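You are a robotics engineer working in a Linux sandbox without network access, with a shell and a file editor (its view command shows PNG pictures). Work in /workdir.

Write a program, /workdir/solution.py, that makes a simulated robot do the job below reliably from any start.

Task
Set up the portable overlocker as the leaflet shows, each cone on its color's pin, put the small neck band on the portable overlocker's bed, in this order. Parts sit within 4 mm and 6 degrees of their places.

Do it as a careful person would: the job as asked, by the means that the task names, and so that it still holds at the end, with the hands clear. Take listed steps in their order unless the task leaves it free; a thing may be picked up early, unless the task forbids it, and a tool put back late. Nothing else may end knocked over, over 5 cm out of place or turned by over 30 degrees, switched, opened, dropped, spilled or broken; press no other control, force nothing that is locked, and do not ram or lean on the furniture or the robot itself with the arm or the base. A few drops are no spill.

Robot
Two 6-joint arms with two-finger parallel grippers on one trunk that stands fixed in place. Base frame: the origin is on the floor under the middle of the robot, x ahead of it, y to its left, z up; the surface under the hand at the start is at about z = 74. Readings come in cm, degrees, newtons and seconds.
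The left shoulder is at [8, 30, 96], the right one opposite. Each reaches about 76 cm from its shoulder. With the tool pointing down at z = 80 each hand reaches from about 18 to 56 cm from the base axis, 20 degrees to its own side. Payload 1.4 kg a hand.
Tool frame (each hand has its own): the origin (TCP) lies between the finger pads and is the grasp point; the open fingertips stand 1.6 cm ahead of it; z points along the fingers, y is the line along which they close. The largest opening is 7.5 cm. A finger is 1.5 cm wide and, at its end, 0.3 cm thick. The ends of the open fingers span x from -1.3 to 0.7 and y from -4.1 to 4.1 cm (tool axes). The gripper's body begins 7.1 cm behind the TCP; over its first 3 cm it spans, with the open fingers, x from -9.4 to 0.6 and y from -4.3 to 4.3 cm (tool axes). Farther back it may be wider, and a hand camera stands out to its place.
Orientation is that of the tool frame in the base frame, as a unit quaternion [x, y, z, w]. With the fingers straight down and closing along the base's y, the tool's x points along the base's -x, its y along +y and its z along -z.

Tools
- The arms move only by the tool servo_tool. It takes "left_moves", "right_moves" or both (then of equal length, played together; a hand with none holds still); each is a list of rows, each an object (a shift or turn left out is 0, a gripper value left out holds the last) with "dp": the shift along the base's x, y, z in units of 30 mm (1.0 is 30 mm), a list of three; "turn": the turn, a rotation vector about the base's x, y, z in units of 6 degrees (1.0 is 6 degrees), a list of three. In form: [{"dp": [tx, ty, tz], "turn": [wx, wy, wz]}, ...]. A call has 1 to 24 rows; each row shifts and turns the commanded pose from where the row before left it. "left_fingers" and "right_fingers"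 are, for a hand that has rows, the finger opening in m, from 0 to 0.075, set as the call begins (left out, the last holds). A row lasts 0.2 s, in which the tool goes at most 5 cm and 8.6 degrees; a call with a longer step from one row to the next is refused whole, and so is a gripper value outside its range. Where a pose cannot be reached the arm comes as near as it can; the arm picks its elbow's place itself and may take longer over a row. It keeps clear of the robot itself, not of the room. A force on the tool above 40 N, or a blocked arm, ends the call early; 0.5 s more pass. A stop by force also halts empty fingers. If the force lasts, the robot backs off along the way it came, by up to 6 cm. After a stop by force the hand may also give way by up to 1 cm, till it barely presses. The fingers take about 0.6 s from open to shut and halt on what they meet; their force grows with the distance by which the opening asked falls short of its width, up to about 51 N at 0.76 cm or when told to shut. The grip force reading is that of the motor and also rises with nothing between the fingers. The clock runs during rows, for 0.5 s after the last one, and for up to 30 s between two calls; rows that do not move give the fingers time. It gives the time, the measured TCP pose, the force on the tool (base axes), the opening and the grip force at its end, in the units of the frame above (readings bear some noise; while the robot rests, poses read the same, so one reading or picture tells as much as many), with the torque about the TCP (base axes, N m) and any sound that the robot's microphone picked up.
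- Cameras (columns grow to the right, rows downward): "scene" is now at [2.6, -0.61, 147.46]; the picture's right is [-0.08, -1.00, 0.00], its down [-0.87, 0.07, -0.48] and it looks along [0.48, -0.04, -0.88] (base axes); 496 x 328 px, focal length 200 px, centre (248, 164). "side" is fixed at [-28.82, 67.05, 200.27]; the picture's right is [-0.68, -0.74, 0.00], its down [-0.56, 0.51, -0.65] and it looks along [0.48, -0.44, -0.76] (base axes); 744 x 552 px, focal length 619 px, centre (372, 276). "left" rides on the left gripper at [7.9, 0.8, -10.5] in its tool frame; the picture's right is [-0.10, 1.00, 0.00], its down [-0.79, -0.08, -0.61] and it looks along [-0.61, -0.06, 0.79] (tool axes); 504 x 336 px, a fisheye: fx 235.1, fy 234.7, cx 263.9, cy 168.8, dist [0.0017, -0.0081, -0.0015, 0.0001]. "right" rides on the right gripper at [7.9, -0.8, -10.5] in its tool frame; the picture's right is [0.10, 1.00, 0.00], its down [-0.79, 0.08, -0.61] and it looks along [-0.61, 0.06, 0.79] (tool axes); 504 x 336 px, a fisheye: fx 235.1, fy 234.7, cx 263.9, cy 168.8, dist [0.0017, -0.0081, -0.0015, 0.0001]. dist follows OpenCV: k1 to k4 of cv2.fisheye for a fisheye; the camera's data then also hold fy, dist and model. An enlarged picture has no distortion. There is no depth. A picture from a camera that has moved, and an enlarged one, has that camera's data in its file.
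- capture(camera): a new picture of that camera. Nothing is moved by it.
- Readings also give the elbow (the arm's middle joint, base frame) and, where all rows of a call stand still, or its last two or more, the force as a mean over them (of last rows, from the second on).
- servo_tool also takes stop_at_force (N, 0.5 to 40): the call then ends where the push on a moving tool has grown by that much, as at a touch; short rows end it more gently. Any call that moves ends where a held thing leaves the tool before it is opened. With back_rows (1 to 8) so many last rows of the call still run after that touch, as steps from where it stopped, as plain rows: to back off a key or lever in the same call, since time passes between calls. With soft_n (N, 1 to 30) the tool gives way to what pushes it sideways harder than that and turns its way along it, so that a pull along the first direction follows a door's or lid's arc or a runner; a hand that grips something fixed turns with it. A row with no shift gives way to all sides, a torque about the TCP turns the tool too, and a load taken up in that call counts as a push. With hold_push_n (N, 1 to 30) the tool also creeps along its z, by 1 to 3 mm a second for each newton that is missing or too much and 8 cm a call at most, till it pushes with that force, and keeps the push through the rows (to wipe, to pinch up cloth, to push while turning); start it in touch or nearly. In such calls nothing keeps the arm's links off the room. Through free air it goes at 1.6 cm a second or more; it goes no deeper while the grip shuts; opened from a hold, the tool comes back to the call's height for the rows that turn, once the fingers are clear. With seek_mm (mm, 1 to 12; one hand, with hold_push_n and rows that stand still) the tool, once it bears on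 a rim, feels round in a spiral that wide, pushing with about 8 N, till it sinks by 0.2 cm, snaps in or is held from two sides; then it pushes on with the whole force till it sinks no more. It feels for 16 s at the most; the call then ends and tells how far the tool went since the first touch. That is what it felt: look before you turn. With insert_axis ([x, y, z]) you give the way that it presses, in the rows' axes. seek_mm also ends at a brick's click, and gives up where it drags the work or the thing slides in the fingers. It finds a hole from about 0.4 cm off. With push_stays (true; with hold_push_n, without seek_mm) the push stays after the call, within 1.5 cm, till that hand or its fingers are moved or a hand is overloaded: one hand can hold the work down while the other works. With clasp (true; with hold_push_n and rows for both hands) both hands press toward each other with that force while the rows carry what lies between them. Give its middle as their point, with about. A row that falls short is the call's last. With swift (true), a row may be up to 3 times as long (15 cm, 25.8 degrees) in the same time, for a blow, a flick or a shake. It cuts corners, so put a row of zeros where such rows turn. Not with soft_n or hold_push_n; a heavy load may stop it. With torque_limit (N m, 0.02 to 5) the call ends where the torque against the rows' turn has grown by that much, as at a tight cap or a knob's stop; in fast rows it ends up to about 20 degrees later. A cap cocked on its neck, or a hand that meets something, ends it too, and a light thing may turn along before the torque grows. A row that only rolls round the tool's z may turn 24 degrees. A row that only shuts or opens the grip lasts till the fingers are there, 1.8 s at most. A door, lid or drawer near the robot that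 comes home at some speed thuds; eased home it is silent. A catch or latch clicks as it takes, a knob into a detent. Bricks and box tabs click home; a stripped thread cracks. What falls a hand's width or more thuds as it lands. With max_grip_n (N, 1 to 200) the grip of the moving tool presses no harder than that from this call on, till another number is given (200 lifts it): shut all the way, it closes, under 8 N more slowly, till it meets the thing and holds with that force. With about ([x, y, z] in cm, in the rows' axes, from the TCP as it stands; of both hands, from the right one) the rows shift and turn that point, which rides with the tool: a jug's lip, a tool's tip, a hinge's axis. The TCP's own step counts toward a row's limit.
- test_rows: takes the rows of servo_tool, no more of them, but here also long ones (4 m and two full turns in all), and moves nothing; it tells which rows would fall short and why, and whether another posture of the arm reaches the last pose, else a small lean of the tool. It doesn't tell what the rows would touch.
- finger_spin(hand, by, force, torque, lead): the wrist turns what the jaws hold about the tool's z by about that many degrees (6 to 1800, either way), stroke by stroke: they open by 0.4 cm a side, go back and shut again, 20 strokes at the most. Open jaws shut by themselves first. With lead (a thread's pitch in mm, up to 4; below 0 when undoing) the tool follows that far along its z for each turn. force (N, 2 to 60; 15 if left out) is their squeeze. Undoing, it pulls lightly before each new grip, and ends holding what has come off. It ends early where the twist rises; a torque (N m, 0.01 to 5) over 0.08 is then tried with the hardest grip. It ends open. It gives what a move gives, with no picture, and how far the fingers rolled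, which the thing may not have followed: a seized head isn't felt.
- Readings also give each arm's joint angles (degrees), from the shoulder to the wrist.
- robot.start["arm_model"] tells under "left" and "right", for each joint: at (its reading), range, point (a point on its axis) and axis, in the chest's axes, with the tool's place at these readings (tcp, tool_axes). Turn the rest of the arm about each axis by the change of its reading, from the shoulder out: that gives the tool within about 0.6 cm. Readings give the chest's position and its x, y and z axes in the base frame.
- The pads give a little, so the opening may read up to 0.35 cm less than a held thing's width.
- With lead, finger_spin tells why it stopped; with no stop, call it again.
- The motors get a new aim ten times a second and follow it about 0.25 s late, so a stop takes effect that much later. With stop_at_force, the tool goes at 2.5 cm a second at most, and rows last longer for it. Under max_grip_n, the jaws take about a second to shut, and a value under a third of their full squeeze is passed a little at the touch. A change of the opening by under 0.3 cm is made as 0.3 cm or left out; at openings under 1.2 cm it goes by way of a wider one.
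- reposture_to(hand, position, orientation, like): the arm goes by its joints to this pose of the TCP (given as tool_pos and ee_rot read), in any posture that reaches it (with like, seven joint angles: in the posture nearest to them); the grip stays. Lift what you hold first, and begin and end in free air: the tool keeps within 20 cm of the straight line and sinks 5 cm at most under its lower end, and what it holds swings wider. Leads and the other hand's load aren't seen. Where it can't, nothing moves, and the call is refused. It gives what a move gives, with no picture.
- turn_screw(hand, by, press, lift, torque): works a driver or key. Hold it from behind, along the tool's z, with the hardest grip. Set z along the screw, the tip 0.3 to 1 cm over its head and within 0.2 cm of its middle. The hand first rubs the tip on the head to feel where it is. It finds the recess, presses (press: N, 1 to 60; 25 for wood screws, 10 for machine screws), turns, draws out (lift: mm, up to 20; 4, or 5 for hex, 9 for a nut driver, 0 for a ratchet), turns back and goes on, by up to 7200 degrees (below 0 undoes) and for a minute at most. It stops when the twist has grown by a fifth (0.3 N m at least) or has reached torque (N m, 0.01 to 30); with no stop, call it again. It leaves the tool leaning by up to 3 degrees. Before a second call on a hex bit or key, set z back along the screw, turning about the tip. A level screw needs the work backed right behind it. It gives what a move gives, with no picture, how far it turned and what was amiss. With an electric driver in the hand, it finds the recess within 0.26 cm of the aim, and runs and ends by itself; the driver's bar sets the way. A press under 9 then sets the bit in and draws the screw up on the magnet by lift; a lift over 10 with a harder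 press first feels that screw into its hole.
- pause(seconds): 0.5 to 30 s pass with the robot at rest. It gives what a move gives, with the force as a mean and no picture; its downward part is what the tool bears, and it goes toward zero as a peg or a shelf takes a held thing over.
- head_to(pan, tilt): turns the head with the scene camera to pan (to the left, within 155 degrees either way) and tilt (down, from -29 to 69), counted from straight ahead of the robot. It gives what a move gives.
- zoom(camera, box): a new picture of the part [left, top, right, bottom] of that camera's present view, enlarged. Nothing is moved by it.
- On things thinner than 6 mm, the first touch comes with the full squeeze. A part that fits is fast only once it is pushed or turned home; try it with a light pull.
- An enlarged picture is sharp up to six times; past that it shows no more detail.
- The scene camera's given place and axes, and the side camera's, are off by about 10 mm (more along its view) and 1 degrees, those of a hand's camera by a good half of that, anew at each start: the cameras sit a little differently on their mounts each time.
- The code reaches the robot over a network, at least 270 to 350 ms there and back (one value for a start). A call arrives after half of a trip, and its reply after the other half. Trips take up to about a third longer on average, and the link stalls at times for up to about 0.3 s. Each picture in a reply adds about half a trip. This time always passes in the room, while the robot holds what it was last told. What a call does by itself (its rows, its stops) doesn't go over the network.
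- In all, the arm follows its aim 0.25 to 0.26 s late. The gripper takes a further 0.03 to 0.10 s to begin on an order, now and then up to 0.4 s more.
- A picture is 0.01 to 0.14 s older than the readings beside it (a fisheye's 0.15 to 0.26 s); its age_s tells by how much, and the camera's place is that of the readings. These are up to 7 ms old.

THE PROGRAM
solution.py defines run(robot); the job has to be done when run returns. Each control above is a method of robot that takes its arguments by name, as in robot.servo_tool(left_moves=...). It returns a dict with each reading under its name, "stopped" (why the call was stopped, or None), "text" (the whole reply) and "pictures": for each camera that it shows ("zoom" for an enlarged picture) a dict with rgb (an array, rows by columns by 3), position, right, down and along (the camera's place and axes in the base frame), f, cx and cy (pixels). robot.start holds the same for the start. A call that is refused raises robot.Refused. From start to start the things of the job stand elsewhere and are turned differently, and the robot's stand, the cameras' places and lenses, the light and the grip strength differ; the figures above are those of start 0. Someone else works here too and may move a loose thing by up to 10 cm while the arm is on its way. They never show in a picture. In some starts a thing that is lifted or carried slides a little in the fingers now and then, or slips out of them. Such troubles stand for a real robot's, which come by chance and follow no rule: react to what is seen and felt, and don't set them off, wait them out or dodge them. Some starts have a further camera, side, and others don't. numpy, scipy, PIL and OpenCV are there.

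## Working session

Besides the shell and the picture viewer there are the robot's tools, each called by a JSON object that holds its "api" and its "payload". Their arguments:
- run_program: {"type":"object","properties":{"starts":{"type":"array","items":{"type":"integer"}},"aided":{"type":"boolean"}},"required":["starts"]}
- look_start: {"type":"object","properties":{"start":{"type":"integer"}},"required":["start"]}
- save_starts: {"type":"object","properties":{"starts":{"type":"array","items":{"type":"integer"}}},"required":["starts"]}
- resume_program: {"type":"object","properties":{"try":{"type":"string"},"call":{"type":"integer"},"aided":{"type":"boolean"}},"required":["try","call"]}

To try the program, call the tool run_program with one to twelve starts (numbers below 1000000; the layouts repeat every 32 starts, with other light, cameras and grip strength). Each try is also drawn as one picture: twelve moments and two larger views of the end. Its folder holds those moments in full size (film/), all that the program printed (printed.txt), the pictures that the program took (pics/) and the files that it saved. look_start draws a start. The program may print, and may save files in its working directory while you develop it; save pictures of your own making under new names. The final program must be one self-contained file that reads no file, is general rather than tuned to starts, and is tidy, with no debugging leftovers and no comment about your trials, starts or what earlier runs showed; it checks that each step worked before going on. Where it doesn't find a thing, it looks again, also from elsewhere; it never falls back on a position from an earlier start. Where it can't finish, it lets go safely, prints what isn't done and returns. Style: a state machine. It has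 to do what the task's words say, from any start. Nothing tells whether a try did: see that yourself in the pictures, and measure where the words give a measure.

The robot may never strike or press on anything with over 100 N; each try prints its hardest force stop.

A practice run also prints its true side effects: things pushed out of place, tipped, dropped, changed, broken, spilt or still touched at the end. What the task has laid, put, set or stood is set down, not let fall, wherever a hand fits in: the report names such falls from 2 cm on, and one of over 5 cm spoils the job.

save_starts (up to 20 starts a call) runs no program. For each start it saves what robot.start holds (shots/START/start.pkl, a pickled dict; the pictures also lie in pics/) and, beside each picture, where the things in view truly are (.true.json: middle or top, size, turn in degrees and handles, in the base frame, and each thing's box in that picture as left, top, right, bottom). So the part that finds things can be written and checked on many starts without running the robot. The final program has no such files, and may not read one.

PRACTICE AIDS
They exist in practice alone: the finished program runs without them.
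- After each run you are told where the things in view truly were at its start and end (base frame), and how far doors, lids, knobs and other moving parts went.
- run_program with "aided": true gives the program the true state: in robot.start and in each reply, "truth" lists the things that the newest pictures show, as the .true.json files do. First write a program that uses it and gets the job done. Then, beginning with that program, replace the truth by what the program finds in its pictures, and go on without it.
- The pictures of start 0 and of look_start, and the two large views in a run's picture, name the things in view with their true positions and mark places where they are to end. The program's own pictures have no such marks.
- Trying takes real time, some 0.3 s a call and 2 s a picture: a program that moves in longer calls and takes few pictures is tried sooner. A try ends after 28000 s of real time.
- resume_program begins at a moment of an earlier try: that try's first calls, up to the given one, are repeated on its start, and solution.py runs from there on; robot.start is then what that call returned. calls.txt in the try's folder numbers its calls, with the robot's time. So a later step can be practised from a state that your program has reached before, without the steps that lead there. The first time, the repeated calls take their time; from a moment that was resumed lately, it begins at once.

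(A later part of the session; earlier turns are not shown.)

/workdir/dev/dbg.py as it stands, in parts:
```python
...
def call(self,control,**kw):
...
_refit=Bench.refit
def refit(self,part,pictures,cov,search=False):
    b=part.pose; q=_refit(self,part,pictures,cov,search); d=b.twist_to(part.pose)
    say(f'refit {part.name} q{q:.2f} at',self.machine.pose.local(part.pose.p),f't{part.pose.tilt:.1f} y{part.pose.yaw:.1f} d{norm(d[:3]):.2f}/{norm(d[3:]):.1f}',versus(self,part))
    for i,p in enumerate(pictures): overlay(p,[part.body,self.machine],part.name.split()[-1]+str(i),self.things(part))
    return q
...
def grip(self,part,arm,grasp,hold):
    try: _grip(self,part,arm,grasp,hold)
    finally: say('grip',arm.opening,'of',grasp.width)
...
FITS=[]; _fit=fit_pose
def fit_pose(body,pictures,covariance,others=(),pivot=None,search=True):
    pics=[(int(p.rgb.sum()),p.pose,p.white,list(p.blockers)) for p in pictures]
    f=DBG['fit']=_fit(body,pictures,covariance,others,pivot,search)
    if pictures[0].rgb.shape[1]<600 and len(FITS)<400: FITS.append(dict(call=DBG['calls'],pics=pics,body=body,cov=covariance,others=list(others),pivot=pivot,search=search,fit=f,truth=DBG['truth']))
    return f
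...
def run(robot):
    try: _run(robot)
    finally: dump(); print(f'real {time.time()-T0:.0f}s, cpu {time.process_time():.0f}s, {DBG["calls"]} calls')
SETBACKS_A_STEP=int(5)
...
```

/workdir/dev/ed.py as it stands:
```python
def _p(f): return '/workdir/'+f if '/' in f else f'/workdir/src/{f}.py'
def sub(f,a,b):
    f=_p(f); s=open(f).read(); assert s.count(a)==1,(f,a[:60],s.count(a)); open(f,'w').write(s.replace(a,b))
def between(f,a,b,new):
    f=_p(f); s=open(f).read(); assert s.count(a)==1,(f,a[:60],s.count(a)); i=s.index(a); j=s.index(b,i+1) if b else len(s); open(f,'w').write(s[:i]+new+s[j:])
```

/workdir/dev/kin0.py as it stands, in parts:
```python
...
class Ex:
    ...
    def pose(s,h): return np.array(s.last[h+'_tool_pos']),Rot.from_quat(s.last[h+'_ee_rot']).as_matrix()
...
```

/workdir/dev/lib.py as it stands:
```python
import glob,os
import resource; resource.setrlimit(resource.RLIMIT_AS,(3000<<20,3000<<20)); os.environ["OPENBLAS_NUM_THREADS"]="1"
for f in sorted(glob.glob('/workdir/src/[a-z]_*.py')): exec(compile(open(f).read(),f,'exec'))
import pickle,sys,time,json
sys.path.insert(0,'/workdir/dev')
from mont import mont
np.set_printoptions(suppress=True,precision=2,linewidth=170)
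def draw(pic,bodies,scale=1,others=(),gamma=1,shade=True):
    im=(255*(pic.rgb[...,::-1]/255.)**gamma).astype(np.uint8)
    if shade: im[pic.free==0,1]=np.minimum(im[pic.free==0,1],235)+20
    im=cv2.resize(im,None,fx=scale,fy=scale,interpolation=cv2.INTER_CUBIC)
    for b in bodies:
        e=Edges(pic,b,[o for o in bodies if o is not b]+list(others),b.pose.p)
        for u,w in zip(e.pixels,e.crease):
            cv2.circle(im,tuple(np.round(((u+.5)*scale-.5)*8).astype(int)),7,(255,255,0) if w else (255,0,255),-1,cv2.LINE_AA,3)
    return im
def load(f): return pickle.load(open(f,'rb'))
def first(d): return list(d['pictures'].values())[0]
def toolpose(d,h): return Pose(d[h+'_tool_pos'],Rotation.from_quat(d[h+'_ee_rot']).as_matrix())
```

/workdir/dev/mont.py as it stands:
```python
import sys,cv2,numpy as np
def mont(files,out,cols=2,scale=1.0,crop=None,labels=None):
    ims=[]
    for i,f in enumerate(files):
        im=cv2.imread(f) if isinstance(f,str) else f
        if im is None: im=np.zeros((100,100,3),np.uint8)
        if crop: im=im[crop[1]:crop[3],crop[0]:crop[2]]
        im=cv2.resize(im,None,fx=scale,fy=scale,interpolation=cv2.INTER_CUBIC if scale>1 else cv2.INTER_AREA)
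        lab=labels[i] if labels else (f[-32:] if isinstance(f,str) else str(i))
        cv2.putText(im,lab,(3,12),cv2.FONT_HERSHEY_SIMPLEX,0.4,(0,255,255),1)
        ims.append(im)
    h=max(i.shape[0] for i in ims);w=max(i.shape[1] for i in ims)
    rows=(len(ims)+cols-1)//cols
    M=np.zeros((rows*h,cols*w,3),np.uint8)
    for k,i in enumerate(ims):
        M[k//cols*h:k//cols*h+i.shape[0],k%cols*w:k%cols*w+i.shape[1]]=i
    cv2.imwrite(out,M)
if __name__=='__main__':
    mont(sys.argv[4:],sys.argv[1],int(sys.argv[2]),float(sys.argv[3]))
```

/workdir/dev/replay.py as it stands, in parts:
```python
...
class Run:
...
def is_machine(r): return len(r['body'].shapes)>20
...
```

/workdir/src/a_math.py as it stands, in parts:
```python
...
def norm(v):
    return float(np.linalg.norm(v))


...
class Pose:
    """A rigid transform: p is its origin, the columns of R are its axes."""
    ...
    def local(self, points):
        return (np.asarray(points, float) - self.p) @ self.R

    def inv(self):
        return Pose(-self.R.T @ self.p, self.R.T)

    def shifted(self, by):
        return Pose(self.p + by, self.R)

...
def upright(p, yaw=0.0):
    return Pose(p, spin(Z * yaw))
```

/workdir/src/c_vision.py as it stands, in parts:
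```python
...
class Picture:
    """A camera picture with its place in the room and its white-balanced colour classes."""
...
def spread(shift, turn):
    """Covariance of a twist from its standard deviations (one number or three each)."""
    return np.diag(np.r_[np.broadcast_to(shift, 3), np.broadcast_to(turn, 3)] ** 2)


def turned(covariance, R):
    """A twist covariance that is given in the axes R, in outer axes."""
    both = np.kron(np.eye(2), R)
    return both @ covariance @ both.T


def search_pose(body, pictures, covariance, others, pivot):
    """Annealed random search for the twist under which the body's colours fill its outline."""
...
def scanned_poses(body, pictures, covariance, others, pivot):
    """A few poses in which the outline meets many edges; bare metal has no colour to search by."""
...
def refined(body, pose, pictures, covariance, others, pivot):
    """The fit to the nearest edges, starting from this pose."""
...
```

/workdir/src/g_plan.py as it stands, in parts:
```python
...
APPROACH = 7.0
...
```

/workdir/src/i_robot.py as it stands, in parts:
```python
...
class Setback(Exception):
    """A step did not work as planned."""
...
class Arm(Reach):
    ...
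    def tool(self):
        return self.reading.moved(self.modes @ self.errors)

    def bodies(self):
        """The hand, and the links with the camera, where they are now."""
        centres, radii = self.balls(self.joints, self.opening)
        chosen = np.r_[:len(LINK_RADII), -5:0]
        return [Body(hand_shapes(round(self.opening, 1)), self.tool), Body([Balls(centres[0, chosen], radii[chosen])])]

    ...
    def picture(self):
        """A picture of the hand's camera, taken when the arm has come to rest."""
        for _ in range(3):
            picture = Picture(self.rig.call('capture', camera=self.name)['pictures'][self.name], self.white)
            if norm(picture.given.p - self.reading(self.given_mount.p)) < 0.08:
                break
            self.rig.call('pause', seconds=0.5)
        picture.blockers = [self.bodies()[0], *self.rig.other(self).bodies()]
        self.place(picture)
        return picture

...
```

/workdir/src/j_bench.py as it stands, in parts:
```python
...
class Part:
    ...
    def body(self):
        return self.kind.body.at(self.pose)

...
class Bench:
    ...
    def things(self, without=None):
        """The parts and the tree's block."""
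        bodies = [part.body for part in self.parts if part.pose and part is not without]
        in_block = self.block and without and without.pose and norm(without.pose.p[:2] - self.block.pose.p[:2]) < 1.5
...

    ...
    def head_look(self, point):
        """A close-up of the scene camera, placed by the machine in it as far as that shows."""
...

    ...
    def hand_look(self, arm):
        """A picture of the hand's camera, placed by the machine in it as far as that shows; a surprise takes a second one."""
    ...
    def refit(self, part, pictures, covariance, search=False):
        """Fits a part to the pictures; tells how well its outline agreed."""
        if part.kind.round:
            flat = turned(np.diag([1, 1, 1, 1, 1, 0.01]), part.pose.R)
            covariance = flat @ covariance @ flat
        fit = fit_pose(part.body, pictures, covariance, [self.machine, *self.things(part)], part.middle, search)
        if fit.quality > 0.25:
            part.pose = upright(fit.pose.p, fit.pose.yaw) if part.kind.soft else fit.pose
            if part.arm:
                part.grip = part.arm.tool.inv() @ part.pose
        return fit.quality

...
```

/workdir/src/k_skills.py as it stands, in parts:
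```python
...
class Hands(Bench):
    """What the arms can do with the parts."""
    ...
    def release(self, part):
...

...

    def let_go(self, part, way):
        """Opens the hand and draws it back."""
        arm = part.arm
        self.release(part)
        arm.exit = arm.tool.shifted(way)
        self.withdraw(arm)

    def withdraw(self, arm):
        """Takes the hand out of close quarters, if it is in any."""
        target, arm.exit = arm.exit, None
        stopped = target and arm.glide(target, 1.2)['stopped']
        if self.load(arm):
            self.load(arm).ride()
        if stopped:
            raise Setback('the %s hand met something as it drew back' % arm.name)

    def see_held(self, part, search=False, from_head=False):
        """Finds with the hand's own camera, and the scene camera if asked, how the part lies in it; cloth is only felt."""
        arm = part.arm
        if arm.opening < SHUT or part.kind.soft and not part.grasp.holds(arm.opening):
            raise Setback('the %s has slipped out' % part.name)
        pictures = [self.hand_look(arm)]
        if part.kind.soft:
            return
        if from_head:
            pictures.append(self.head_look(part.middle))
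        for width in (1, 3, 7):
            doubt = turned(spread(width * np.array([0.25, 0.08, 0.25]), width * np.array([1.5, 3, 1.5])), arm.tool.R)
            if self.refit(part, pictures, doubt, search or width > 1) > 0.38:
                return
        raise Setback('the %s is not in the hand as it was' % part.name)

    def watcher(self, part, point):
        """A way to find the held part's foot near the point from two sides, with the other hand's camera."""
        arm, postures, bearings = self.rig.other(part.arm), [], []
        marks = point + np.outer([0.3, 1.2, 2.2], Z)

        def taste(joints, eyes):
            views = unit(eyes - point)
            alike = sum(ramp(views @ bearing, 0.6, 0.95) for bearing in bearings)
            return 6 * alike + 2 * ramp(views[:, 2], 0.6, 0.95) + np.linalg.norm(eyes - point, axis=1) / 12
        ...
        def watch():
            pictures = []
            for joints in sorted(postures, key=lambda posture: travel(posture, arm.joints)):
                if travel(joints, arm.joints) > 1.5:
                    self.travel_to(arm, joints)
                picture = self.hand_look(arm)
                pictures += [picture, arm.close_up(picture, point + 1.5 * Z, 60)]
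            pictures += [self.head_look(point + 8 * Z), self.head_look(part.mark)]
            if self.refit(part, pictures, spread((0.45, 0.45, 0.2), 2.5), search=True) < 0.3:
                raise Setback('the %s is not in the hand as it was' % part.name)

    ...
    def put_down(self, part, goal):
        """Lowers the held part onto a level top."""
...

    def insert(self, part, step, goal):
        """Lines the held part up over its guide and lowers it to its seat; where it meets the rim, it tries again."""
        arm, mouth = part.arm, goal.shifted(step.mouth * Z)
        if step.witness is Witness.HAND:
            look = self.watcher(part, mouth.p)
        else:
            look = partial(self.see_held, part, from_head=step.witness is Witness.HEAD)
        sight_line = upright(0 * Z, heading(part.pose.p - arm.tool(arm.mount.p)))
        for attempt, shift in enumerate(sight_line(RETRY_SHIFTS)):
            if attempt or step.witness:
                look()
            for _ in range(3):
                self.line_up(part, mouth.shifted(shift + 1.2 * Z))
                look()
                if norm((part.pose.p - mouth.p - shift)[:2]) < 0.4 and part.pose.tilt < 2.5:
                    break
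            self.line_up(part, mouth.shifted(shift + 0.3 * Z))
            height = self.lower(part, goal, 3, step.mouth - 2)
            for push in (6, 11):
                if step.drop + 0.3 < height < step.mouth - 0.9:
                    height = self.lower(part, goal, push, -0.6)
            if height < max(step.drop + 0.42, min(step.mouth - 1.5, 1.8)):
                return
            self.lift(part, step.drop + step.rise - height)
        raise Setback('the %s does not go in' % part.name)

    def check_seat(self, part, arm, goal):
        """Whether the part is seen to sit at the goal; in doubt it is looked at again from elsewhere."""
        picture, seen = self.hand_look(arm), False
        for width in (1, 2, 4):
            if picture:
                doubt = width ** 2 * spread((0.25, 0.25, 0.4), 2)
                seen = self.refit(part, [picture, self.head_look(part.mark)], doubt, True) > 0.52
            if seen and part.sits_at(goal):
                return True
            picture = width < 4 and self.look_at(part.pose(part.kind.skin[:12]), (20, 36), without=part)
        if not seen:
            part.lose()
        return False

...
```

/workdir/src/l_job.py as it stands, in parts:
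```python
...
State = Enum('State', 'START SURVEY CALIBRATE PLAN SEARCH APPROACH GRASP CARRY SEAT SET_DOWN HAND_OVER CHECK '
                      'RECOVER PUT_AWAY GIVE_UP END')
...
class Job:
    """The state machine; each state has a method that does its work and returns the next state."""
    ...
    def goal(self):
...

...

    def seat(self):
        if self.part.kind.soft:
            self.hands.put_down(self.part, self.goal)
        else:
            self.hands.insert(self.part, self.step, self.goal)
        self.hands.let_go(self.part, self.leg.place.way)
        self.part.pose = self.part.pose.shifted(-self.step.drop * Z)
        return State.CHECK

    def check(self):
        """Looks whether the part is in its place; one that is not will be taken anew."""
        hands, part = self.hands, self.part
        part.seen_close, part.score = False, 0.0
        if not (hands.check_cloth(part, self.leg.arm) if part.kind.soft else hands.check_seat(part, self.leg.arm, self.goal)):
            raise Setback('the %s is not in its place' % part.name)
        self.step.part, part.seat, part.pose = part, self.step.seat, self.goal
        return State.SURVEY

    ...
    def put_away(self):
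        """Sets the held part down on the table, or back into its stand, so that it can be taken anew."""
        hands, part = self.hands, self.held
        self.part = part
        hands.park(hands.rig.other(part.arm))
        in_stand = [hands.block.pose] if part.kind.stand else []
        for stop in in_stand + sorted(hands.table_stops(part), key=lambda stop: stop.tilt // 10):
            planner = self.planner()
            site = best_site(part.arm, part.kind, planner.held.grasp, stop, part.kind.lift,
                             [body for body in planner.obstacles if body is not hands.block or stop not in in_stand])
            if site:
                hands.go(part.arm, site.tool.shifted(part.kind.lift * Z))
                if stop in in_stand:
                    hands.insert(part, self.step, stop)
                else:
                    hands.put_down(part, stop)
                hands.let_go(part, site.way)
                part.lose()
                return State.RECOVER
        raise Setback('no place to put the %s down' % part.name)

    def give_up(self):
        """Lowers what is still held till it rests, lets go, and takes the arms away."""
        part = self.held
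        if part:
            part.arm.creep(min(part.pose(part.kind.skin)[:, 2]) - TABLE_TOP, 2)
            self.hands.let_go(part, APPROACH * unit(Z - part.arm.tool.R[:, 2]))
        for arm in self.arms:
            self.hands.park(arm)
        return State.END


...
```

View /workdir/tmp/m.jpg

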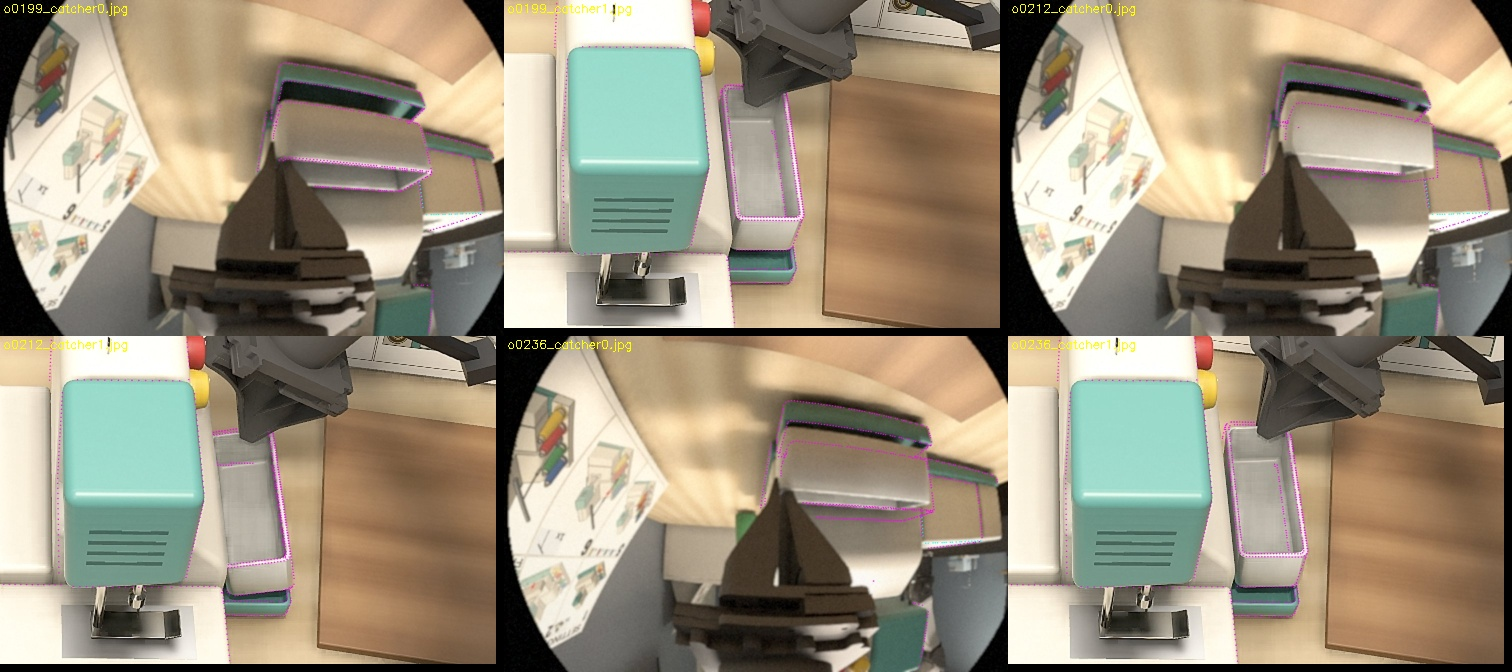

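```bash
cd /workdir && sed -n 132,304p src/c_vision.py; dev/lg 033_start18 mount | awk -F'[][|]' '$2>96 && $2<127'; cd runs/033_start18; python ../../dev/mont.py ../../tmp/m.jpg 2 0.75 o0106_extension0.jpg o0113_extension1.jpg o0122_extension0.jpg o0122_extension1.jpg
```

```text
# --------------------------------------------------------------------------- fitting models to pictures

class Edges:
    """The outline samples of a body that a picture should show."""

    def __init__(self, picture, body, others, pivot):
        eye = picture.pose.p
        rows, colours = body.outline(eye)
        keep = np.flatnonzero(rows[:, 9])
        pixels = picture.project(rows[keep, :3])
        lengths = np.linalg.norm(picture.project(rows[keep, :3] + rows[keep, 3:6]) - pixels, axis=1) * picture.shows(pixels)
        keep = keep[np.diff(np.cumsum(np.r_[0.5, np.minimum(lengths / SAMPLE_SPACING, 1)]).astype(int)) > 0]
        for blocker in [body, *others, *picture.blockers]:
            if len(keep):
                keep = keep[~blocker.hides(rows[keep, :3] + 0.04 * rows[keep, 6:9], eye)]
        self.picture, self.index, self.colours = picture, keep, colours[keep]
        self.points, self.weights, self.crease = rows[keep, :3], np.abs(rows[keep, 9]), rows[keep, 9] < 0
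        self.pixels, self.threads = picture.project(self.points), self.colours < len(CONE_COLOURS)
        slopes = np.stack([picture.project(self.points + 0.01 * a) - self.pixels for a in np.eye(3)], -1) / 0.01
        along = unit(np.einsum('nij,nj->ni', slopes, rows[keep, 3:6]))
        across = along[:, ::-1] * [1, -1]
        self.normals = across * np.where(np.einsum('ni,nij,nj->n', across, slopes, rows[keep, 6:9]) < 0, -1, 1)[:, None]
        turns = np.radians(np.cross((self.points - pivot)[:, None], slopes))
        self.motion = np.concatenate([slopes, turns], -1)
        self.motion_across = np.einsum('ni,nij->nj', self.normals, self.motion)

    def __len__(self):
        return len(self.index)

    def shares(self, pixels, blur=0.0, chosen=None):
        """How much each sample's pixels look like the colour that should lie within it."""
        colours = self.colours if chosen is None else self.colours[chosen]
        result = np.zeros(pixels.shape[:2], np.float32)
        for k in np.unique(colours):
            result[colours == k] = Picture.sample(self.picture.colour(COLOUR_NAMES[k], blur), pixels[colours == k])
        return result

    def contrast(self, twists, width):
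        """For each twist of the body: how well its colour lies within the outline and not outside."""
        chosen = np.flatnonzero(~self.crease)
        chosen = chosen[::len(chosen) // 350 + 1]
        if not len(chosen):
            return np.zeros(len(twists))
        pixels = self.pixels[chosen, None] + (self.motion[chosen] @ twists.T).transpose(0, 2, 1)
        step, blur = width * self.normals[chosen, None], round(0.6 * width)
        difference = self.shares(pixels - step, blur, chosen) - self.shares(pixels + step, blur, chosen)
        return self.weights[chosen] @ (difference * self.picture.shows(pixels)) * len(self) / len(chosen)

    def profiles(self, reach):
        """Offsets across the outline within reach pixels; for each sample the slope there, and how clear an edge lies there."""
        offsets = np.arange(-reach - 2.5, reach + 2.6, 0.5)
        pixels = self.pixels[:, None] + offsets[None, :, None] * self.normals[:, None]
        along = (self.normals[:, ::-1] * [1, -1])[:, None]
        profile = sum(Picture.sample(self.picture.image, pixels + k * along) for k in (-0.8, 0, 0.8)) / 3
        light = 0.3 * self.picture.white.mean() + 0.7 * profile.mean(2).max(1, keepdims=True)
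        slope = np.linalg.norm(profile[:, 6:-4] - profile[:, 4:-6], axis=2) / light
        share = self.shares(pixels)
        within = np.maximum(share, self.shares(pixels - SHEEN * self.normals[:, None]) * self.threads[:, None])[:, 1:-9]
        fitting = (0.12 + 0.88 * within) * (1 - 0.7 * share[:, 9:-1] * within)
        fitting[self.crease] = 0.6
        peaks = (slope > np.roll(slope, 1, axis=1)) & (slope >= np.roll(slope, -1, axis=1))
        clear = peaks * ramp(slope, 0.015, 0.13) * fitting
        clear[:, [0, -1]] = 0
        return offsets[5:-5], slope, clear

    def measure(self, reach):
        """Each sample's offset to the best edge within reach pixels, and how clear that edge is."""
        offsets, slope, clear = self.profiles(reach)
        rows, best = np.arange(len(self)), (clear * np.exp(-0.7 * (offsets / reach) ** 2)).argmax(1)
        a, b, c = (slope[rows, best + k - len(offsets) * (k > 0)] for k in (-1, 0, 1))
        return offsets[best] + np.clip(0.25 * (a - c) / np.minimum(a - 2 * b + c, -1e-9), -0.3, 0.3), clear[rows, best]

    def support(self, twists, width):
        """For each twist of the body: how much of its outline meets an edge within width pixels."""
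        shifts = self.motion_across @ twists.T
        offsets, _, clear = self.profiles(min(int(np.abs(shifts).max()) + 3, 90))
        near = cv2.dilate(ramp(clear, 0.05, 0.3), np.ones((1, 2 * round(2 * width) + 1)))
        near = cv2.GaussianBlur(near - near.mean(1, keepdims=True), (0, 1), width)
        places = np.clip(np.rint(2 * (shifts - offsets[0])), 0, len(offsets) - 1).astype(int)
        return self.weights @ np.take_along_axis(near, places, 1)


class Fit:
    """A body's fitted pose, the information that the pictures gave on it, and how much outline agreed."""

    def __init__(self, pose, information, agreed, expected, surprise):
        self.pose, self.information, self.agreed = pose, information, agreed
        self.quality = agreed / max(expected, 1.0)
        self.merit = self.quality - 0.004 * surprise


def spread(shift, turn):
    """Covariance of a twist from its standard deviations (one number or three each)."""
    return np.diag(np.r_[np.broadcast_to(shift, 3), np.broadcast_to(turn, 3)] ** 2)


def turned(covariance, R):
    """A twist covariance that is given in the axes R, in outer axes."""
    both = np.kron(np.eye(2), R)
    return both @ covariance @ both.T


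def search_pose(body, pictures, covariance, others, pivot):
    """Annealed random search for the twist under which the body's colours fill its outline."""
    generator, root = np.random.default_rng(0), np.linalg.cholesky(covariance)
    best, pose = np.zeros(6), body.pose
    for scale in (1.4, 0.8, 0.45, 0.25, 0.14, 0.08):
        here = pivot + (root @ best)[:3]
        views = [v for v in (Edges(p, body.at(pose), others, here) for p in pictures) if len(v)]
        if not views:
            break
        steps = np.vstack([np.zeros(6), scale * generator.standard_normal((700, 6))])
        blurs = [scale * np.median(np.linalg.norm(v.motion_across @ root, axis=1)) for v in views]
        scores = sum(v.contrast(steps @ root.T, np.clip(0.45 * b, 1.5, 7)) for v, b in zip(views, blurs))
        scores = scores - 0.004 * sum(v.weights.sum() for v in views) * ((best + steps) ** 2).sum(1)
        best = best + steps[np.argsort(-scores)[:4]].mean(0)
        pose = body.pose.moved(root @ best, pivot)
        if max(blurs) < 1.5:
            break
    return pose


def scanned_poses(body, pictures, covariance, others, pivot):
    """A few poses in which the outline meets many edges; bare metal has no colour to search by."""
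    generator, root = np.random.default_rng(0), np.linalg.cholesky(covariance)
    views = [v for v in (Edges(p, body, others, pivot) for p in pictures) if len(v)]
    steps = 1.3 * generator.standard_normal((6000, 6))
    for width, scale in ((3, 0.25), (1.5, 0.1), (1, 0)):
        scores = sum(v.support(steps @ root.T, width) for v in views) - 0.5 * (steps ** 2).sum(1)
        marks = np.vstack([v.motion_across[::7] for v in views]) @ root @ steps.T if views else steps.T
        best = []
        for _ in range(8 if scale else 3):
            best.append(steps[scores.argmax()])
            scores[np.abs(marks - marks[:, scores.argmax(), None]).max(0) < 3 * width + 3] = -np.inf
        steps = np.repeat(best, 500 if scale else 1, 0)
        steps = steps + scale * generator.standard_normal(steps.shape)
    return [body.pose.moved(root @ step, pivot) for step in steps]


def refined(body, pose, pictures, covariance, others, pivot):
    """The fit to the nearest edges, starting from this pose."""
    anchor, prior = body.pose.local(pivot), np.linalg.inv(covariance)
    for reach in (6, 4, 3, 2):
        here = pose(anchor)
        views = [v for v in (Edges(p, body.at(pose), others, here) for p in pictures) if len(v)]
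        if not views:
            return Fit(body.pose, np.zeros((6, 6)), 0.0, 0.0, 0.0)
        motion, weights = np.vstack([v.motion_across for v in views]), np.concatenate([v.weights for v in views])
        reach = min(reach, 2 + round(2 * np.sqrt(np.percentile((motion @ covariance * motion).sum(1), 80))))
        offsets, clear = (np.concatenate(x) for x in zip(*(v.measure(reach) for v in views)))
        away = np.r_[here - pivot, spin_of(pose.R @ body.pose.R.T)]
        step = np.zeros(6)
        for tolerance in np.linspace(0.6, 0.3, 4) * reach:
            trust = weights * clear / (1 + ((offsets - motion @ step) / tolerance) ** 2) ** 2
            information = (motion.T * trust) @ motion / EDGE_NOISE ** 2
            step = np.linalg.solve(information + prior, (motion.T * trust) @ offsets / EDGE_NOISE ** 2 - prior @ away)
        pose = pose.moved(step, here)
    agreed = weights @ ((np.abs(offsets - motion @ step) < 1.3) * ramp(clear, 0.1, 0.3))
    return Fit(pose, information, agreed, weights.sum(), (away + step) @ prior @ (away + step))


def fit_pose(body, pictures, covariance, others=(), pivot=None, search=True):
    """Fits the body's outline to the pictures; its present pose and the covariance are the prior."""
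    pivot = body.pose.p if pivot is None else pivot
    starts = [body.pose, search_pose(body, pictures, covariance, others, pivot)] if search else [body.pose]
    if search and body.shapes[0].colour == 'metal':
        starts += scanned_poses(body, pictures, covariance, others, pivot)
    return max((refined(body, pose, pictures, covariance, others, pivot) for pose in starts), key=lambda fit: fit.merit)


SAMPLE_SPACING = 3.0  # pixels
SHEEN = 4.0  # pixels; so far from a cone's edge the thread's gloss may hide its colour
EDGE_NOISE = 1.0  # pixels; more than one sample's scatter, since neighbours err together
[98|169|999] refit bed extension q0.91 at [11.24 -38.73 3.42] t0.5 y-1.3 d0.04/0.2 err [0.27 -0.42 0.27] T 1 yaw -91.0
[106|188|1013] refit bed extension q0.93 at [-13.12 -17.04 5.42] t0.3 y89.6 d0.07/0.2 err [-0.11 0.35 -0.13] T 1 yaw 0.0
[113|195|1021] refit bed extension q0.56 at [-12.88 -16.97 5.45] t1.9 y89.6 d0.25/2.2 err [-0. 0.42 -0.01] T 0 yaw 0.0
[122|235|1347] refit bed extension q0.51 at [-13.08 -16.93 4.68] t0.3 y89.7 d0.13/0.5 err [-0.1 0.47 -0.07] T 3 yaw 0.0
[126|277|1354] lower F3 from [-0.04 -0.02 1.77] h 1.45 [-0.05 0.02] [-1. 0. 4.]
```

View /workdir/tmp/m.jpg

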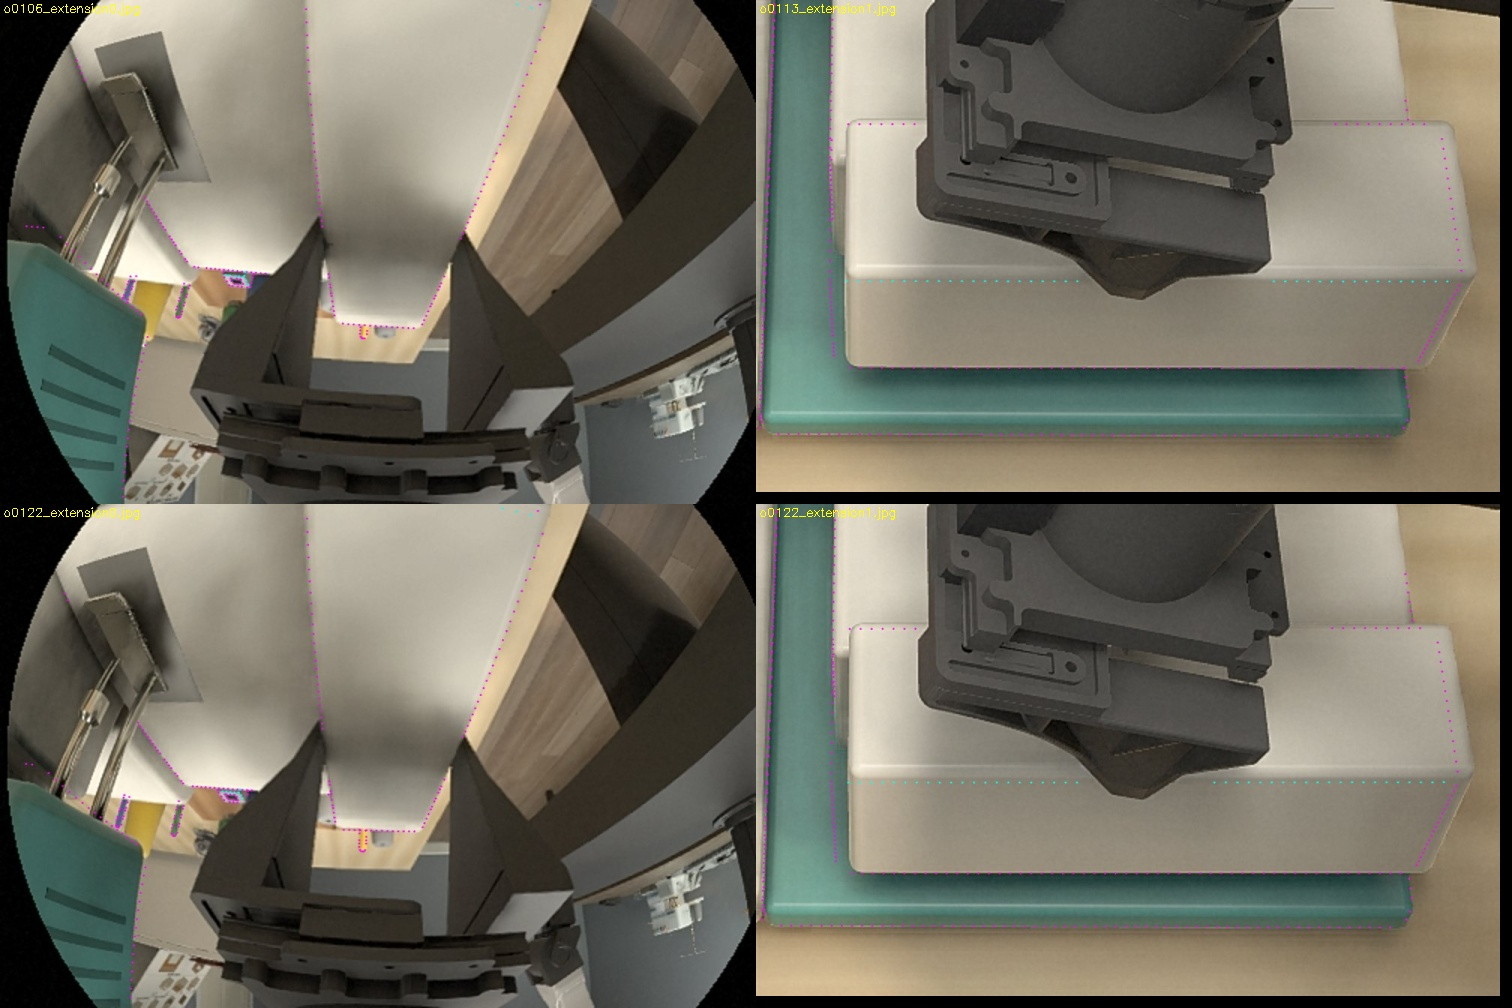

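```bash
cd /workdir && rm -rf runs/00* runs/01* runs/02[0-8]*; grep -l fits.pkl dev/*.py; cat dev/refit.py 2>/dev/null | head -40; cat dev/fl.py 2>/dev/null | head -30; ls runs/033_start18 | grep -v "^o0" | tr '\n' ' '; ls runs/033_start18/pics | wc -l
```

```text
dev/dbg.py
dev/replay.py
log.txt pics printed.txt snap89.pkl solution.py 148
```

```bash
cd /workdir && cat dev/replay.py; ls runs | tr '\n' ' '; ls -la runs/033_start17/fits.pkl
```

```text
exec(open('/workdir/dev/lib.py').read())
class Mouth(Patch): pass
class U(pickle.Unpickler):
    def find_class(self,m,n): return globals()[n] if n in globals() and not m.startswith(('numpy','scipy','builtins','copyreg')) else super().find_class(m,n)
class Run:
    def __init__(s,d):
        s.d=glob.glob(f'/workdir/runs/{d}*')[0]; s.fits=U(open(s.d+'/fits.pkl','rb')).load(); s.files={}
        for f in glob.glob(s.d+'/pics/*.png'):
            if 'side' not in f: s.files[int(cv2.imread(f).sum())]=f
    def pics(s,r):
        out=[]
        for key,pose,white,bl in r['pics']:
            f=s.files[key]; d=json.load(open(f[:-3]+'json')); d['rgb']=cv2.imread(f)[...,::-1].copy()
            p=Picture(d,white); p.pose=pose; p.blockers=bl; out.append(p)
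        return out
    def at(s,call): return [r for r in s.fits if r['call']==call]
def is_machine(r): return len(r['body'].shapes)>20
def show(pics,body,others,out,reach=4,half=60,scale=6):
    ims=[]
    for p in pics:
        e=Edges(p,body,others,body.pose.p); off,cl=e.measure(reach)
        im=cv2.resize((255*(p.rgb[...,::-1]/255.)**.7).astype(np.uint8),None,fx=scale,fy=scale,interpolation=cv2.INTER_CUBIC)
        T=lambda u:tuple(np.round((u+.5)*scale-.5).astype(int))
        for u,n,o,c in zip(e.pixels,e.normals,off,cl):
            cv2.circle(im,T(u),1,(255,0,255),-1); cv2.line(im,T(u),T(u+o*n),(0,255,0) if c>.3 else (0,200,255) if c>.1 else (0,0,255),1); cv2.circle(im,T(u+o*n),2,(0,255,0) if c>.3 else (0,200,255) if c>.1 else (0,0,255),-1)
        c=(e.pixels.min(0)+e.pixels.max(0))/2; h=max(half,int(np.ptp(e.pixels,axis=0).max()/2+8))
        x,y=(c*scale).astype(int); im=cv2.copyMakeBorder(im,*[h*scale]*4,0)[y:y+2*h*scale,x:x+2*h*scale]
        ims.append(cv2.resize(im,(600,600),interpolation=cv2.INTER_AREA))
    return ims
029_start16 030_start1 030_start10 030_start11 030_start13 030_start2 030_start3 030_start4 030_start5 030_start6 030_start7 030_start8 030_start9 031_start10 032_start1 032_start10 032_start12 032_start14 032_start15 032_start16 032_start4 032_start5 033_start17 033_start18 033_start19 033_start20 033_start21 033_start22 033_start23 033_start24 033_start25 033_start26 -rw-r--r-- 1 agent agent 2299059 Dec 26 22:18 runs/033_start17/fits.pkl
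```

```bash
cd /workdir && cat > tmp/e.py <<'E'
exec(open('/workdir/dev/ed.py').read())
between('c_vision',"def fit_pose(","\n\nSAMPLE_SPACING",'''def fit_pose(body, pictures, covariance, others=(), pivot=None, search=True, thorough=False):
    """Fits the body's outline to the pictures; its present pose and the covariance are the prior.

    The search goes by colours; a thorough one goes on by edges alone where that gave no clear fit.
    """
    task = pictures, covariance, others, body.pose.p if pivot is None else pivot
    fits = [refined(body, body.pose, *task)]
    if search and fits[0].quality < 0.9:
        fits.append(refined(body, search_pose(body, *task), *task))
    if search and body.shapes[0].colour == 'metal' or thorough and max(fit.quality for fit in fits) < CLEAR_FIT:
        fits += [refined(body, pose, *task) for pose in scanned_poses(body, *task)]
    return max(fits, key=lambda fit: fit.merit)
''')
sub('c_vision',"SAMPLE_SPACING = 3.0  # pixels","CLEAR_FIT = 0.78  # the share of the outline that leaves no doubt\nSAMPLE_SPACING = 3.0  # pixels")
sub('c_vision',"A few poses in which the outline meets many edges; bare metal has no colour to search by.","A few poses in which the outline meets many edges.")
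E
python tmp/e.py; cat > dev/reheld.py <<'E'
exec(open('/workdir/dev/replay.py').read())
def err(r,pose):
    T=r['truth'] or []; M=[upright(t['top'],t['yaw'])@Pose((11,17,-9.5)) for t in T if 'top' in t]
    if M: err.M=M[0]
    mine=r['others'][0].pose.local(pose(r['body'].pose.local(r['pivot'])))
    return min((mine-err.M.local(t['centre']) for t in T if 'centre' in t),key=norm,default=np.full(3,9.))
for name in sys.argv[1:]:
    run=Run(name); n=0; t0=time.time()
    for r in run.fits:
        if is_machine(r) or not r['others'] or len(r['others'][0].shapes)<20 or r['truth'] is None: continue
        try: e0=err(r,r['fit'].pose)
        except AttributeError: continue
        if r['fit'].quality>CLEAR_FIT or r['body'].shapes[0].colour=='metal' or r['call']<20: continue
        pics=run.pics(r); s=f"{name[4:]} {r['call']} {r['body'].shapes[0].colour} n{len(pics)} q{r['fit'].quality:.2f} {e0}"; best=r['fit']; n+=1; show=norm(e0)>.6
        for w in (1,3):
            f=fit_pose(r['body'],pics,w*w*r['cov'],r['others'],r['pivot'],True,True); e=err(r,f.pose)
            s+=f' | q{f.quality:.2f} {e}'; show|=norm(e-e0)>.2
        if show: print(s,flush=True)
    print('#',name,n,f'{time.time()-t0:.0f}s')
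E
(python dev/reheld.py 033_start17 033_start19 033_start20 033_start23 > tmp/a.txt 2>&1 &  python dev/reheld.py 033_start24 033_start25 032_start1/../032_start1 032_start5 032_start14 > tmp/b.txt 2>&1; wait); cat tmp/a.txt tmp/b.txt | sed 's/  */ /g; s/\[ /[/g' | cut -c1-150
```

```text
start17 144 grey n1 q0.53 [-0.26 -0.3 0.27] | q0.53 [-0.27 -0.3 0.27] | q0.56 [-0.36 -0.5 0.16]
start17 212 grey n2 q0.21 [-0.24 0.38 0.6 ] | q0.74 [-0.1 0.1 0.11] | q0.74 [-0.09 0.1 0.1 ]
start17 212 grey n2 q0.54 [-0.44 0.24 0.73] | q0.74 [-0.09 0.1 0.1 ] | q0.74 [-0.09 0.1 0.1 ]
start17 220 grey n2 q0.54 [-0.35 0.3 0.9 ] | q0.77 [-0.02 0.05 0.17] | q0.77 [0.01 0.06 0.15]
start17 228 grey n2 q0.53 [-0.45 0.43 0.8 ] | q0.75 [-0.13 0.11 0.1 ] | q0.77 [-0.09 0.12 0.06]
start17 236 grey n2 q0.55 [-0.41 0.4 0.92] | q0.78 [-0.02 0.06 0.16] | q0.78 [-0. 0.06 0.15]
start17 248 grey n2 q0.53 [-0.49 0.42 1.08] | q0.79 [-0.08 0.05 0.15] | q0.79 [-0.06 0.05 0.13]
start17 256 grey n2 q0.53 [-0.55 0.48 1.12] | q0.80 [-0.02 0.06 0.11] | q0.82 [0.01 0.07 0.07]
start17 268 grey n2 q0.54 [-0.66 0.58 1.27] | q0.55 [-0.66 0.58 1.28] | q0.76 [-0.03 0.11 0.12]
start17 276 grey n2 q0.52 [-0.64 0.55 1.31] | q0.53 [-0.64 0.56 1.31] | q0.79 [0.08 0.04 0.06]
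start17 289 grey n2 q0.53 [-0.74 0.52 1.52] | q0.81 [-0.02 0.01 0.09] | q0.81 [0.02 0.01 0.08]
# 033_start17 19 18s
# 033_start19 14 6s
start20 164 grey n1 q0.74 [-0.15 -0.48 0.22] | q0.75 [-0.15 -0.48 0.22] | q0.76 [-0.15 -0.81 0.05]
start20 426 blue n1 q0.59 [0.04 0.03 -0.08] | q0.63 [-0. 0.04 -0.11] | q0.62 [-0.27 0.11 -0.52]
# 033_start20 16 7s
# 033_start23 21 9s
start24 354 blue n1 q0.58 [-0.08 -0.03 -0.01] | q0.59 [-0.08 -0.03 -0.01] | q0.63 [-0.37 0.11 -0.43]
start24 403 green n1 q0.52 [-0.01 0.05 -0.02] | q0.55 [-0.06 0.07 -0.05] | q0.55 [-0.31 0.19 -0.43]
# 033_start24 18 8s
# 033_start25 14 5s
start1/../032_start1 72 white n1 q0.63 [0.02 -0.02 -0.07] | q0.64 [0.02 -0.03 -0.07] | q0.65 [0.02 0.24 -0.04]
start1/../032_start1 74 white n2 q0.63 [-0.01 -0.03 -0.05] | q0.66 [0.01 0.25 -0.04] | q0.66 [0.02 0.31 -0.03]
# 032_start1/../032_start1 3 1s
start5 130 grey n1 q0.72 [0. -0.67 0.24] | q0.72 [0. -0.67 0.24] | q0.71 [0.03 -0.74 0.24]
start5 137 grey n1 q0.67 [-0.02 -0.85 0.17] | q0.70 [-0.07 -0.71 0.26] | q0.72 [-0.04 -0.73 0.24]
start5 141 grey n1 q0.62 [0.03 -0.48 0.47] | q0.62 [0.03 -0.49 0.46] | q0.68 [-0.01 -0.41 0.53]
start5 693 grey n2 q0.30 [0.41 -0.08 -0.41] | q0.47 [-0.02 -0.14 -0.48] | q0.44 [-0.09 -0.13 -0.21]
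start5 701 grey n2 q0.32 [0.4 0.05 -0.53] | q0.43 [-0.05 -0.13 -0.52] | q0.46 [-0.01 -0.17 -0.48]
start5 709 grey n2 q0.39 [0.05 -0.13 0.12] | q0.72 [-0.72 0.91 1.97] | q0.36 [7.07 -0.19 -0.51]
# 032_start5 26 13s
start14 128 grey n1 q0.71 [-0.01 -0.61 0.09] | q0.71 [-0.01 -0.61 0.09] | q0.72 [0. -0.66 0.07]
start14 589 grey n2 q0.52 [-0.78 0.04 -0.54] | q0.52 [-0.78 0.04 -0.54] | q0.43 [-0.58 0.13 0.04]
# 032_start14 20 10s
```

```bash
cd /workdir && cat > tmp/e.py <<'E'
exec(open('/workdir/dev/ed.py').read())
between('c_vision',"def fit_pose(","\n\nCLEAR_FIT",'''def fit_pose(body, pictures, covariance, others=(), pivot=None, search=True, thorough=False):
    """Fits the body's outline to the pictures; its present pose and the covariance are the prior.

    The search goes by colours. It goes on by edges alone for bare metal, and if thorough wherever the fit is not clear.
    """
    task = pictures, covariance, others, body.pose.p if pivot is None else pivot

    def best_of(poses):
        return max((refined(body, pose, *task) for pose in poses), key=lambda fit: fit.merit)

    fit, bare = best_of([body.pose, search_pose(body, *task)] if search else [body.pose]), body.shapes[0].colour == 'metal'
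    if search and bare or thorough and fit.quality < CLEAR_FIT:
        rival = best_of(scanned_poses(body, *task))
        if rival.merit > fit.merit + (0 if bare else 0.05):
            return rival
    return fit
''')
between('j_bench',"    def refit(","        if fit.quality > 0.25:",'''    def refit(self, part, pictures, covariance, search=True, widen=False):
        """Fits a part to the pictures, if asked with wider doubt while the fit is poor; tells how well its outline agreed."""
        if part.kind.round:
            flat = turned(np.diag([1, 1, 1, 1, 1, 0.01]), part.pose.R)
            covariance = flat @ covariance @ flat
        others = [self.machine, *self.things(part)]
        fit = fit_pose(part.body, pictures, covariance, others, part.middle, search, True)
        for width, poor in ((3, 0.65), (7, 0.45)):
            if widen and fit.quality < poor:
                wider = fit_pose(part.body, pictures, width ** 2 * covariance, others, part.middle, True, True)
                if wider.quality > fit.quality + 0.1 and wider.agreed > fit.agreed:
                    fit = wider
''')
between('k_skills',"        for width in (1, 3, 7):","    def watcher",'''        doubt = turned(spread((0.25, 0.08, 0.25), (1.5, 3, 1.5)), arm.tool.R)
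        if self.refit(part, pictures, doubt, search, widen=True) < 0.38:
            raise Setback('the %s is not in the hand as it was' % part.name)

''')
sub('k_skills',"spread((0.45, 0.45, 0.2), 2.5), search=True)","spread((0.45, 0.45, 0.2), 2.5))")
sub('k_skills',"self.head_look(part.mark)], doubt, True)","self.head_look(part.mark)], doubt)")
between('i_robot',"        for _ in range(3):\n            picture = Picture(self.rig.call('capture'","        picture.blockers = [self.bodies()[0]",'''        place = self.reading(self.given_mount.p)
        for _ in range(4):
            picture = Picture(self.rig.call('capture', camera=self.name)['pictures'][self.name], self.white)
            if norm(picture.given.p - place) < 0.08:
                break
            place = picture.given.p
            self.rig.call('pause', seconds=0.5)
''')
sub('k_skills','''    def check_seat(''','''    def drop_in(self, part, goal):
        """Opens the hand over the seat; a part that stays up on its guide is gripped again before it can topple."""
        arm, grasp = part.arm, part.grasp
        self.release(part)
        part.pose = Pose((part.pose.p + goal.p) / 2, part.pose.R)
        quality = self.refit(part, [self.hand_look(arm), self.head_look(part.middle)], spread((0.3, 0.3, 0.7), (3, 3, 1)))
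        if quality > 0.5 and part.pose.p[2] > goal.p[2] + 0.8:
            self.grip(part, arm, grasp, part.pose.inv() @ arm.tool)
            raise Setback('the %s has not dropped into its seat' % part.name)

    def check_seat(''')
between('k_skills',"    def let_go(","    def withdraw(",'''    def let_go(self, part, arm, way):
        """Opens the hand, if it still holds the part, and draws it back."""
        if part.arm:
            self.release(part)
        arm.exit = arm.tool.shifted(way)
        self.withdraw(arm)

''')
between('l_job',"    def seat(self):","    def check(self):",'''    def seat(self):
        hands, part = self.hands, self.part
        if part.kind.soft:
            hands.put_down(part, self.goal)
        else:
            hands.insert(part, self.step, self.goal)
        if self.step.drop:
            hands.drop_in(part, self.goal)
        hands.let_go(part, self.leg.arm, self.leg.place.way)
        return State.CHECK

''')
sub('l_job',"self.hands.let_go(self.part, self.leg.place.way)","self.hands.let_go(self.part, self.leg.arm, self.leg.place.way)")
sub('l_job',"hands.let_go(part, site.way)","hands.let_go(part, part.arm, site.way)")
sub('l_job',"self.hands.let_go(part, APPROACH","self.hands.let_go(part, part.arm, APPROACH")
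s=open('/workdir/dev/dbg.py').read()
s=s.replace("def refit(self,part,pictures,cov,search=False):\n    b=part.pose; q=_refit(self,part,pictures,cov,search)","def refit(self,part,pictures,cov,search=True,widen=False):\n    b=part.pose; q=_refit(self,part,pictures,cov,search,widen)")
s=s.replace("pivot=None,search=True):\n    pics","pivot=None,search=True,thorough=False):\n    pics").replace("_fit(body,pictures,covariance,others,pivot,search)","_fit(body,pictures,covariance,others,pivot,search,thorough)")
s=s.replace("""{DBG["calls"]} calls')""","""{DBG["calls"]} calls, {__import__("resource").getrusage(0).ru_maxrss>>10} MB')""")
open('/workdir/dev/dbg.py','w').write(s)
E
python tmp/e.py; cat dev/build.py; ls dev; cat > dev/x_ext.py <<'E'
# first insertion of the extension is aimed wrongly; stop after the catcher
_ins=Hands.insert; _once=[1]
def ins(self,part,step,goal):
    if _once and step.drop: _once.pop(); goal=goal@Pose((0.6,0,0))
    _ins(self,part,step,goal)
Hands.insert=ins
_lf=leaflet
_chk=Job.check
def chk(self):
    r=_chk(self); return State.END if self.step.name=='trim catcher' else r
Job.check=chk
E
python dev/build.py dbg x_ext
```

```text
import glob,sys,base64,pickle
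s=''.join(open(f).read() for f in sorted(glob.glob('/workdir/src/[a-z]_*.py')))
for f in sys.argv[1:]:
    if '@' in f:
        run,call=f.split('@'); d=glob.glob(f'/workdir/runs/{run}*')[0]
        st=pickle.load(open('/workdir/shots/0/start.pkl','rb')); st={k:v for k,v in st.items() if k.startswith(('left','right','pictures'))}
        st['pictures']={k:{**v,'rgb':v['rgb'][:40,:40].copy()} for k,v in st['pictures'].items() if k in('left','right')}
        s+=f'\nRESUME=({call},{base64.b64encode(open(f"{d}/snap{call}.pkl","rb").read())})\nRESUME_START=pickle.loads(base64.b64decode({base64.b64encode(pickle.dumps(st))}))\n'
    else: s+='\n\n'+open('/workdir/dev/'+f+'.py').read()
open('/workdir/solution.py','w').write(s); compile(s,'solution.py','exec'); print(s.count('\n'),'lines',len(s)//1000,'kB')
aid.py
arm1.py
arm2.py
ba1.py
ba2.py
bench.py
bias.py
build.py
catch.py
chk.py
dbg.py
ed.py
feas.py
feas2.py
fing1.py
grip0.py
kin0.py
lg
lib.py
mach0.py
mbench.py
mont.py
off.py
pfit.py
pick0.py
reheld.py
replay.py
sm
sv.py
svtest.py
view0.py
x1.py
x10.py
x11.py
x12.py
x13.py
x2.py
x3.py
x4.py
x5.py
x6.py
x7.py
x8.py
x9.py
2673 lines 133 kB
```

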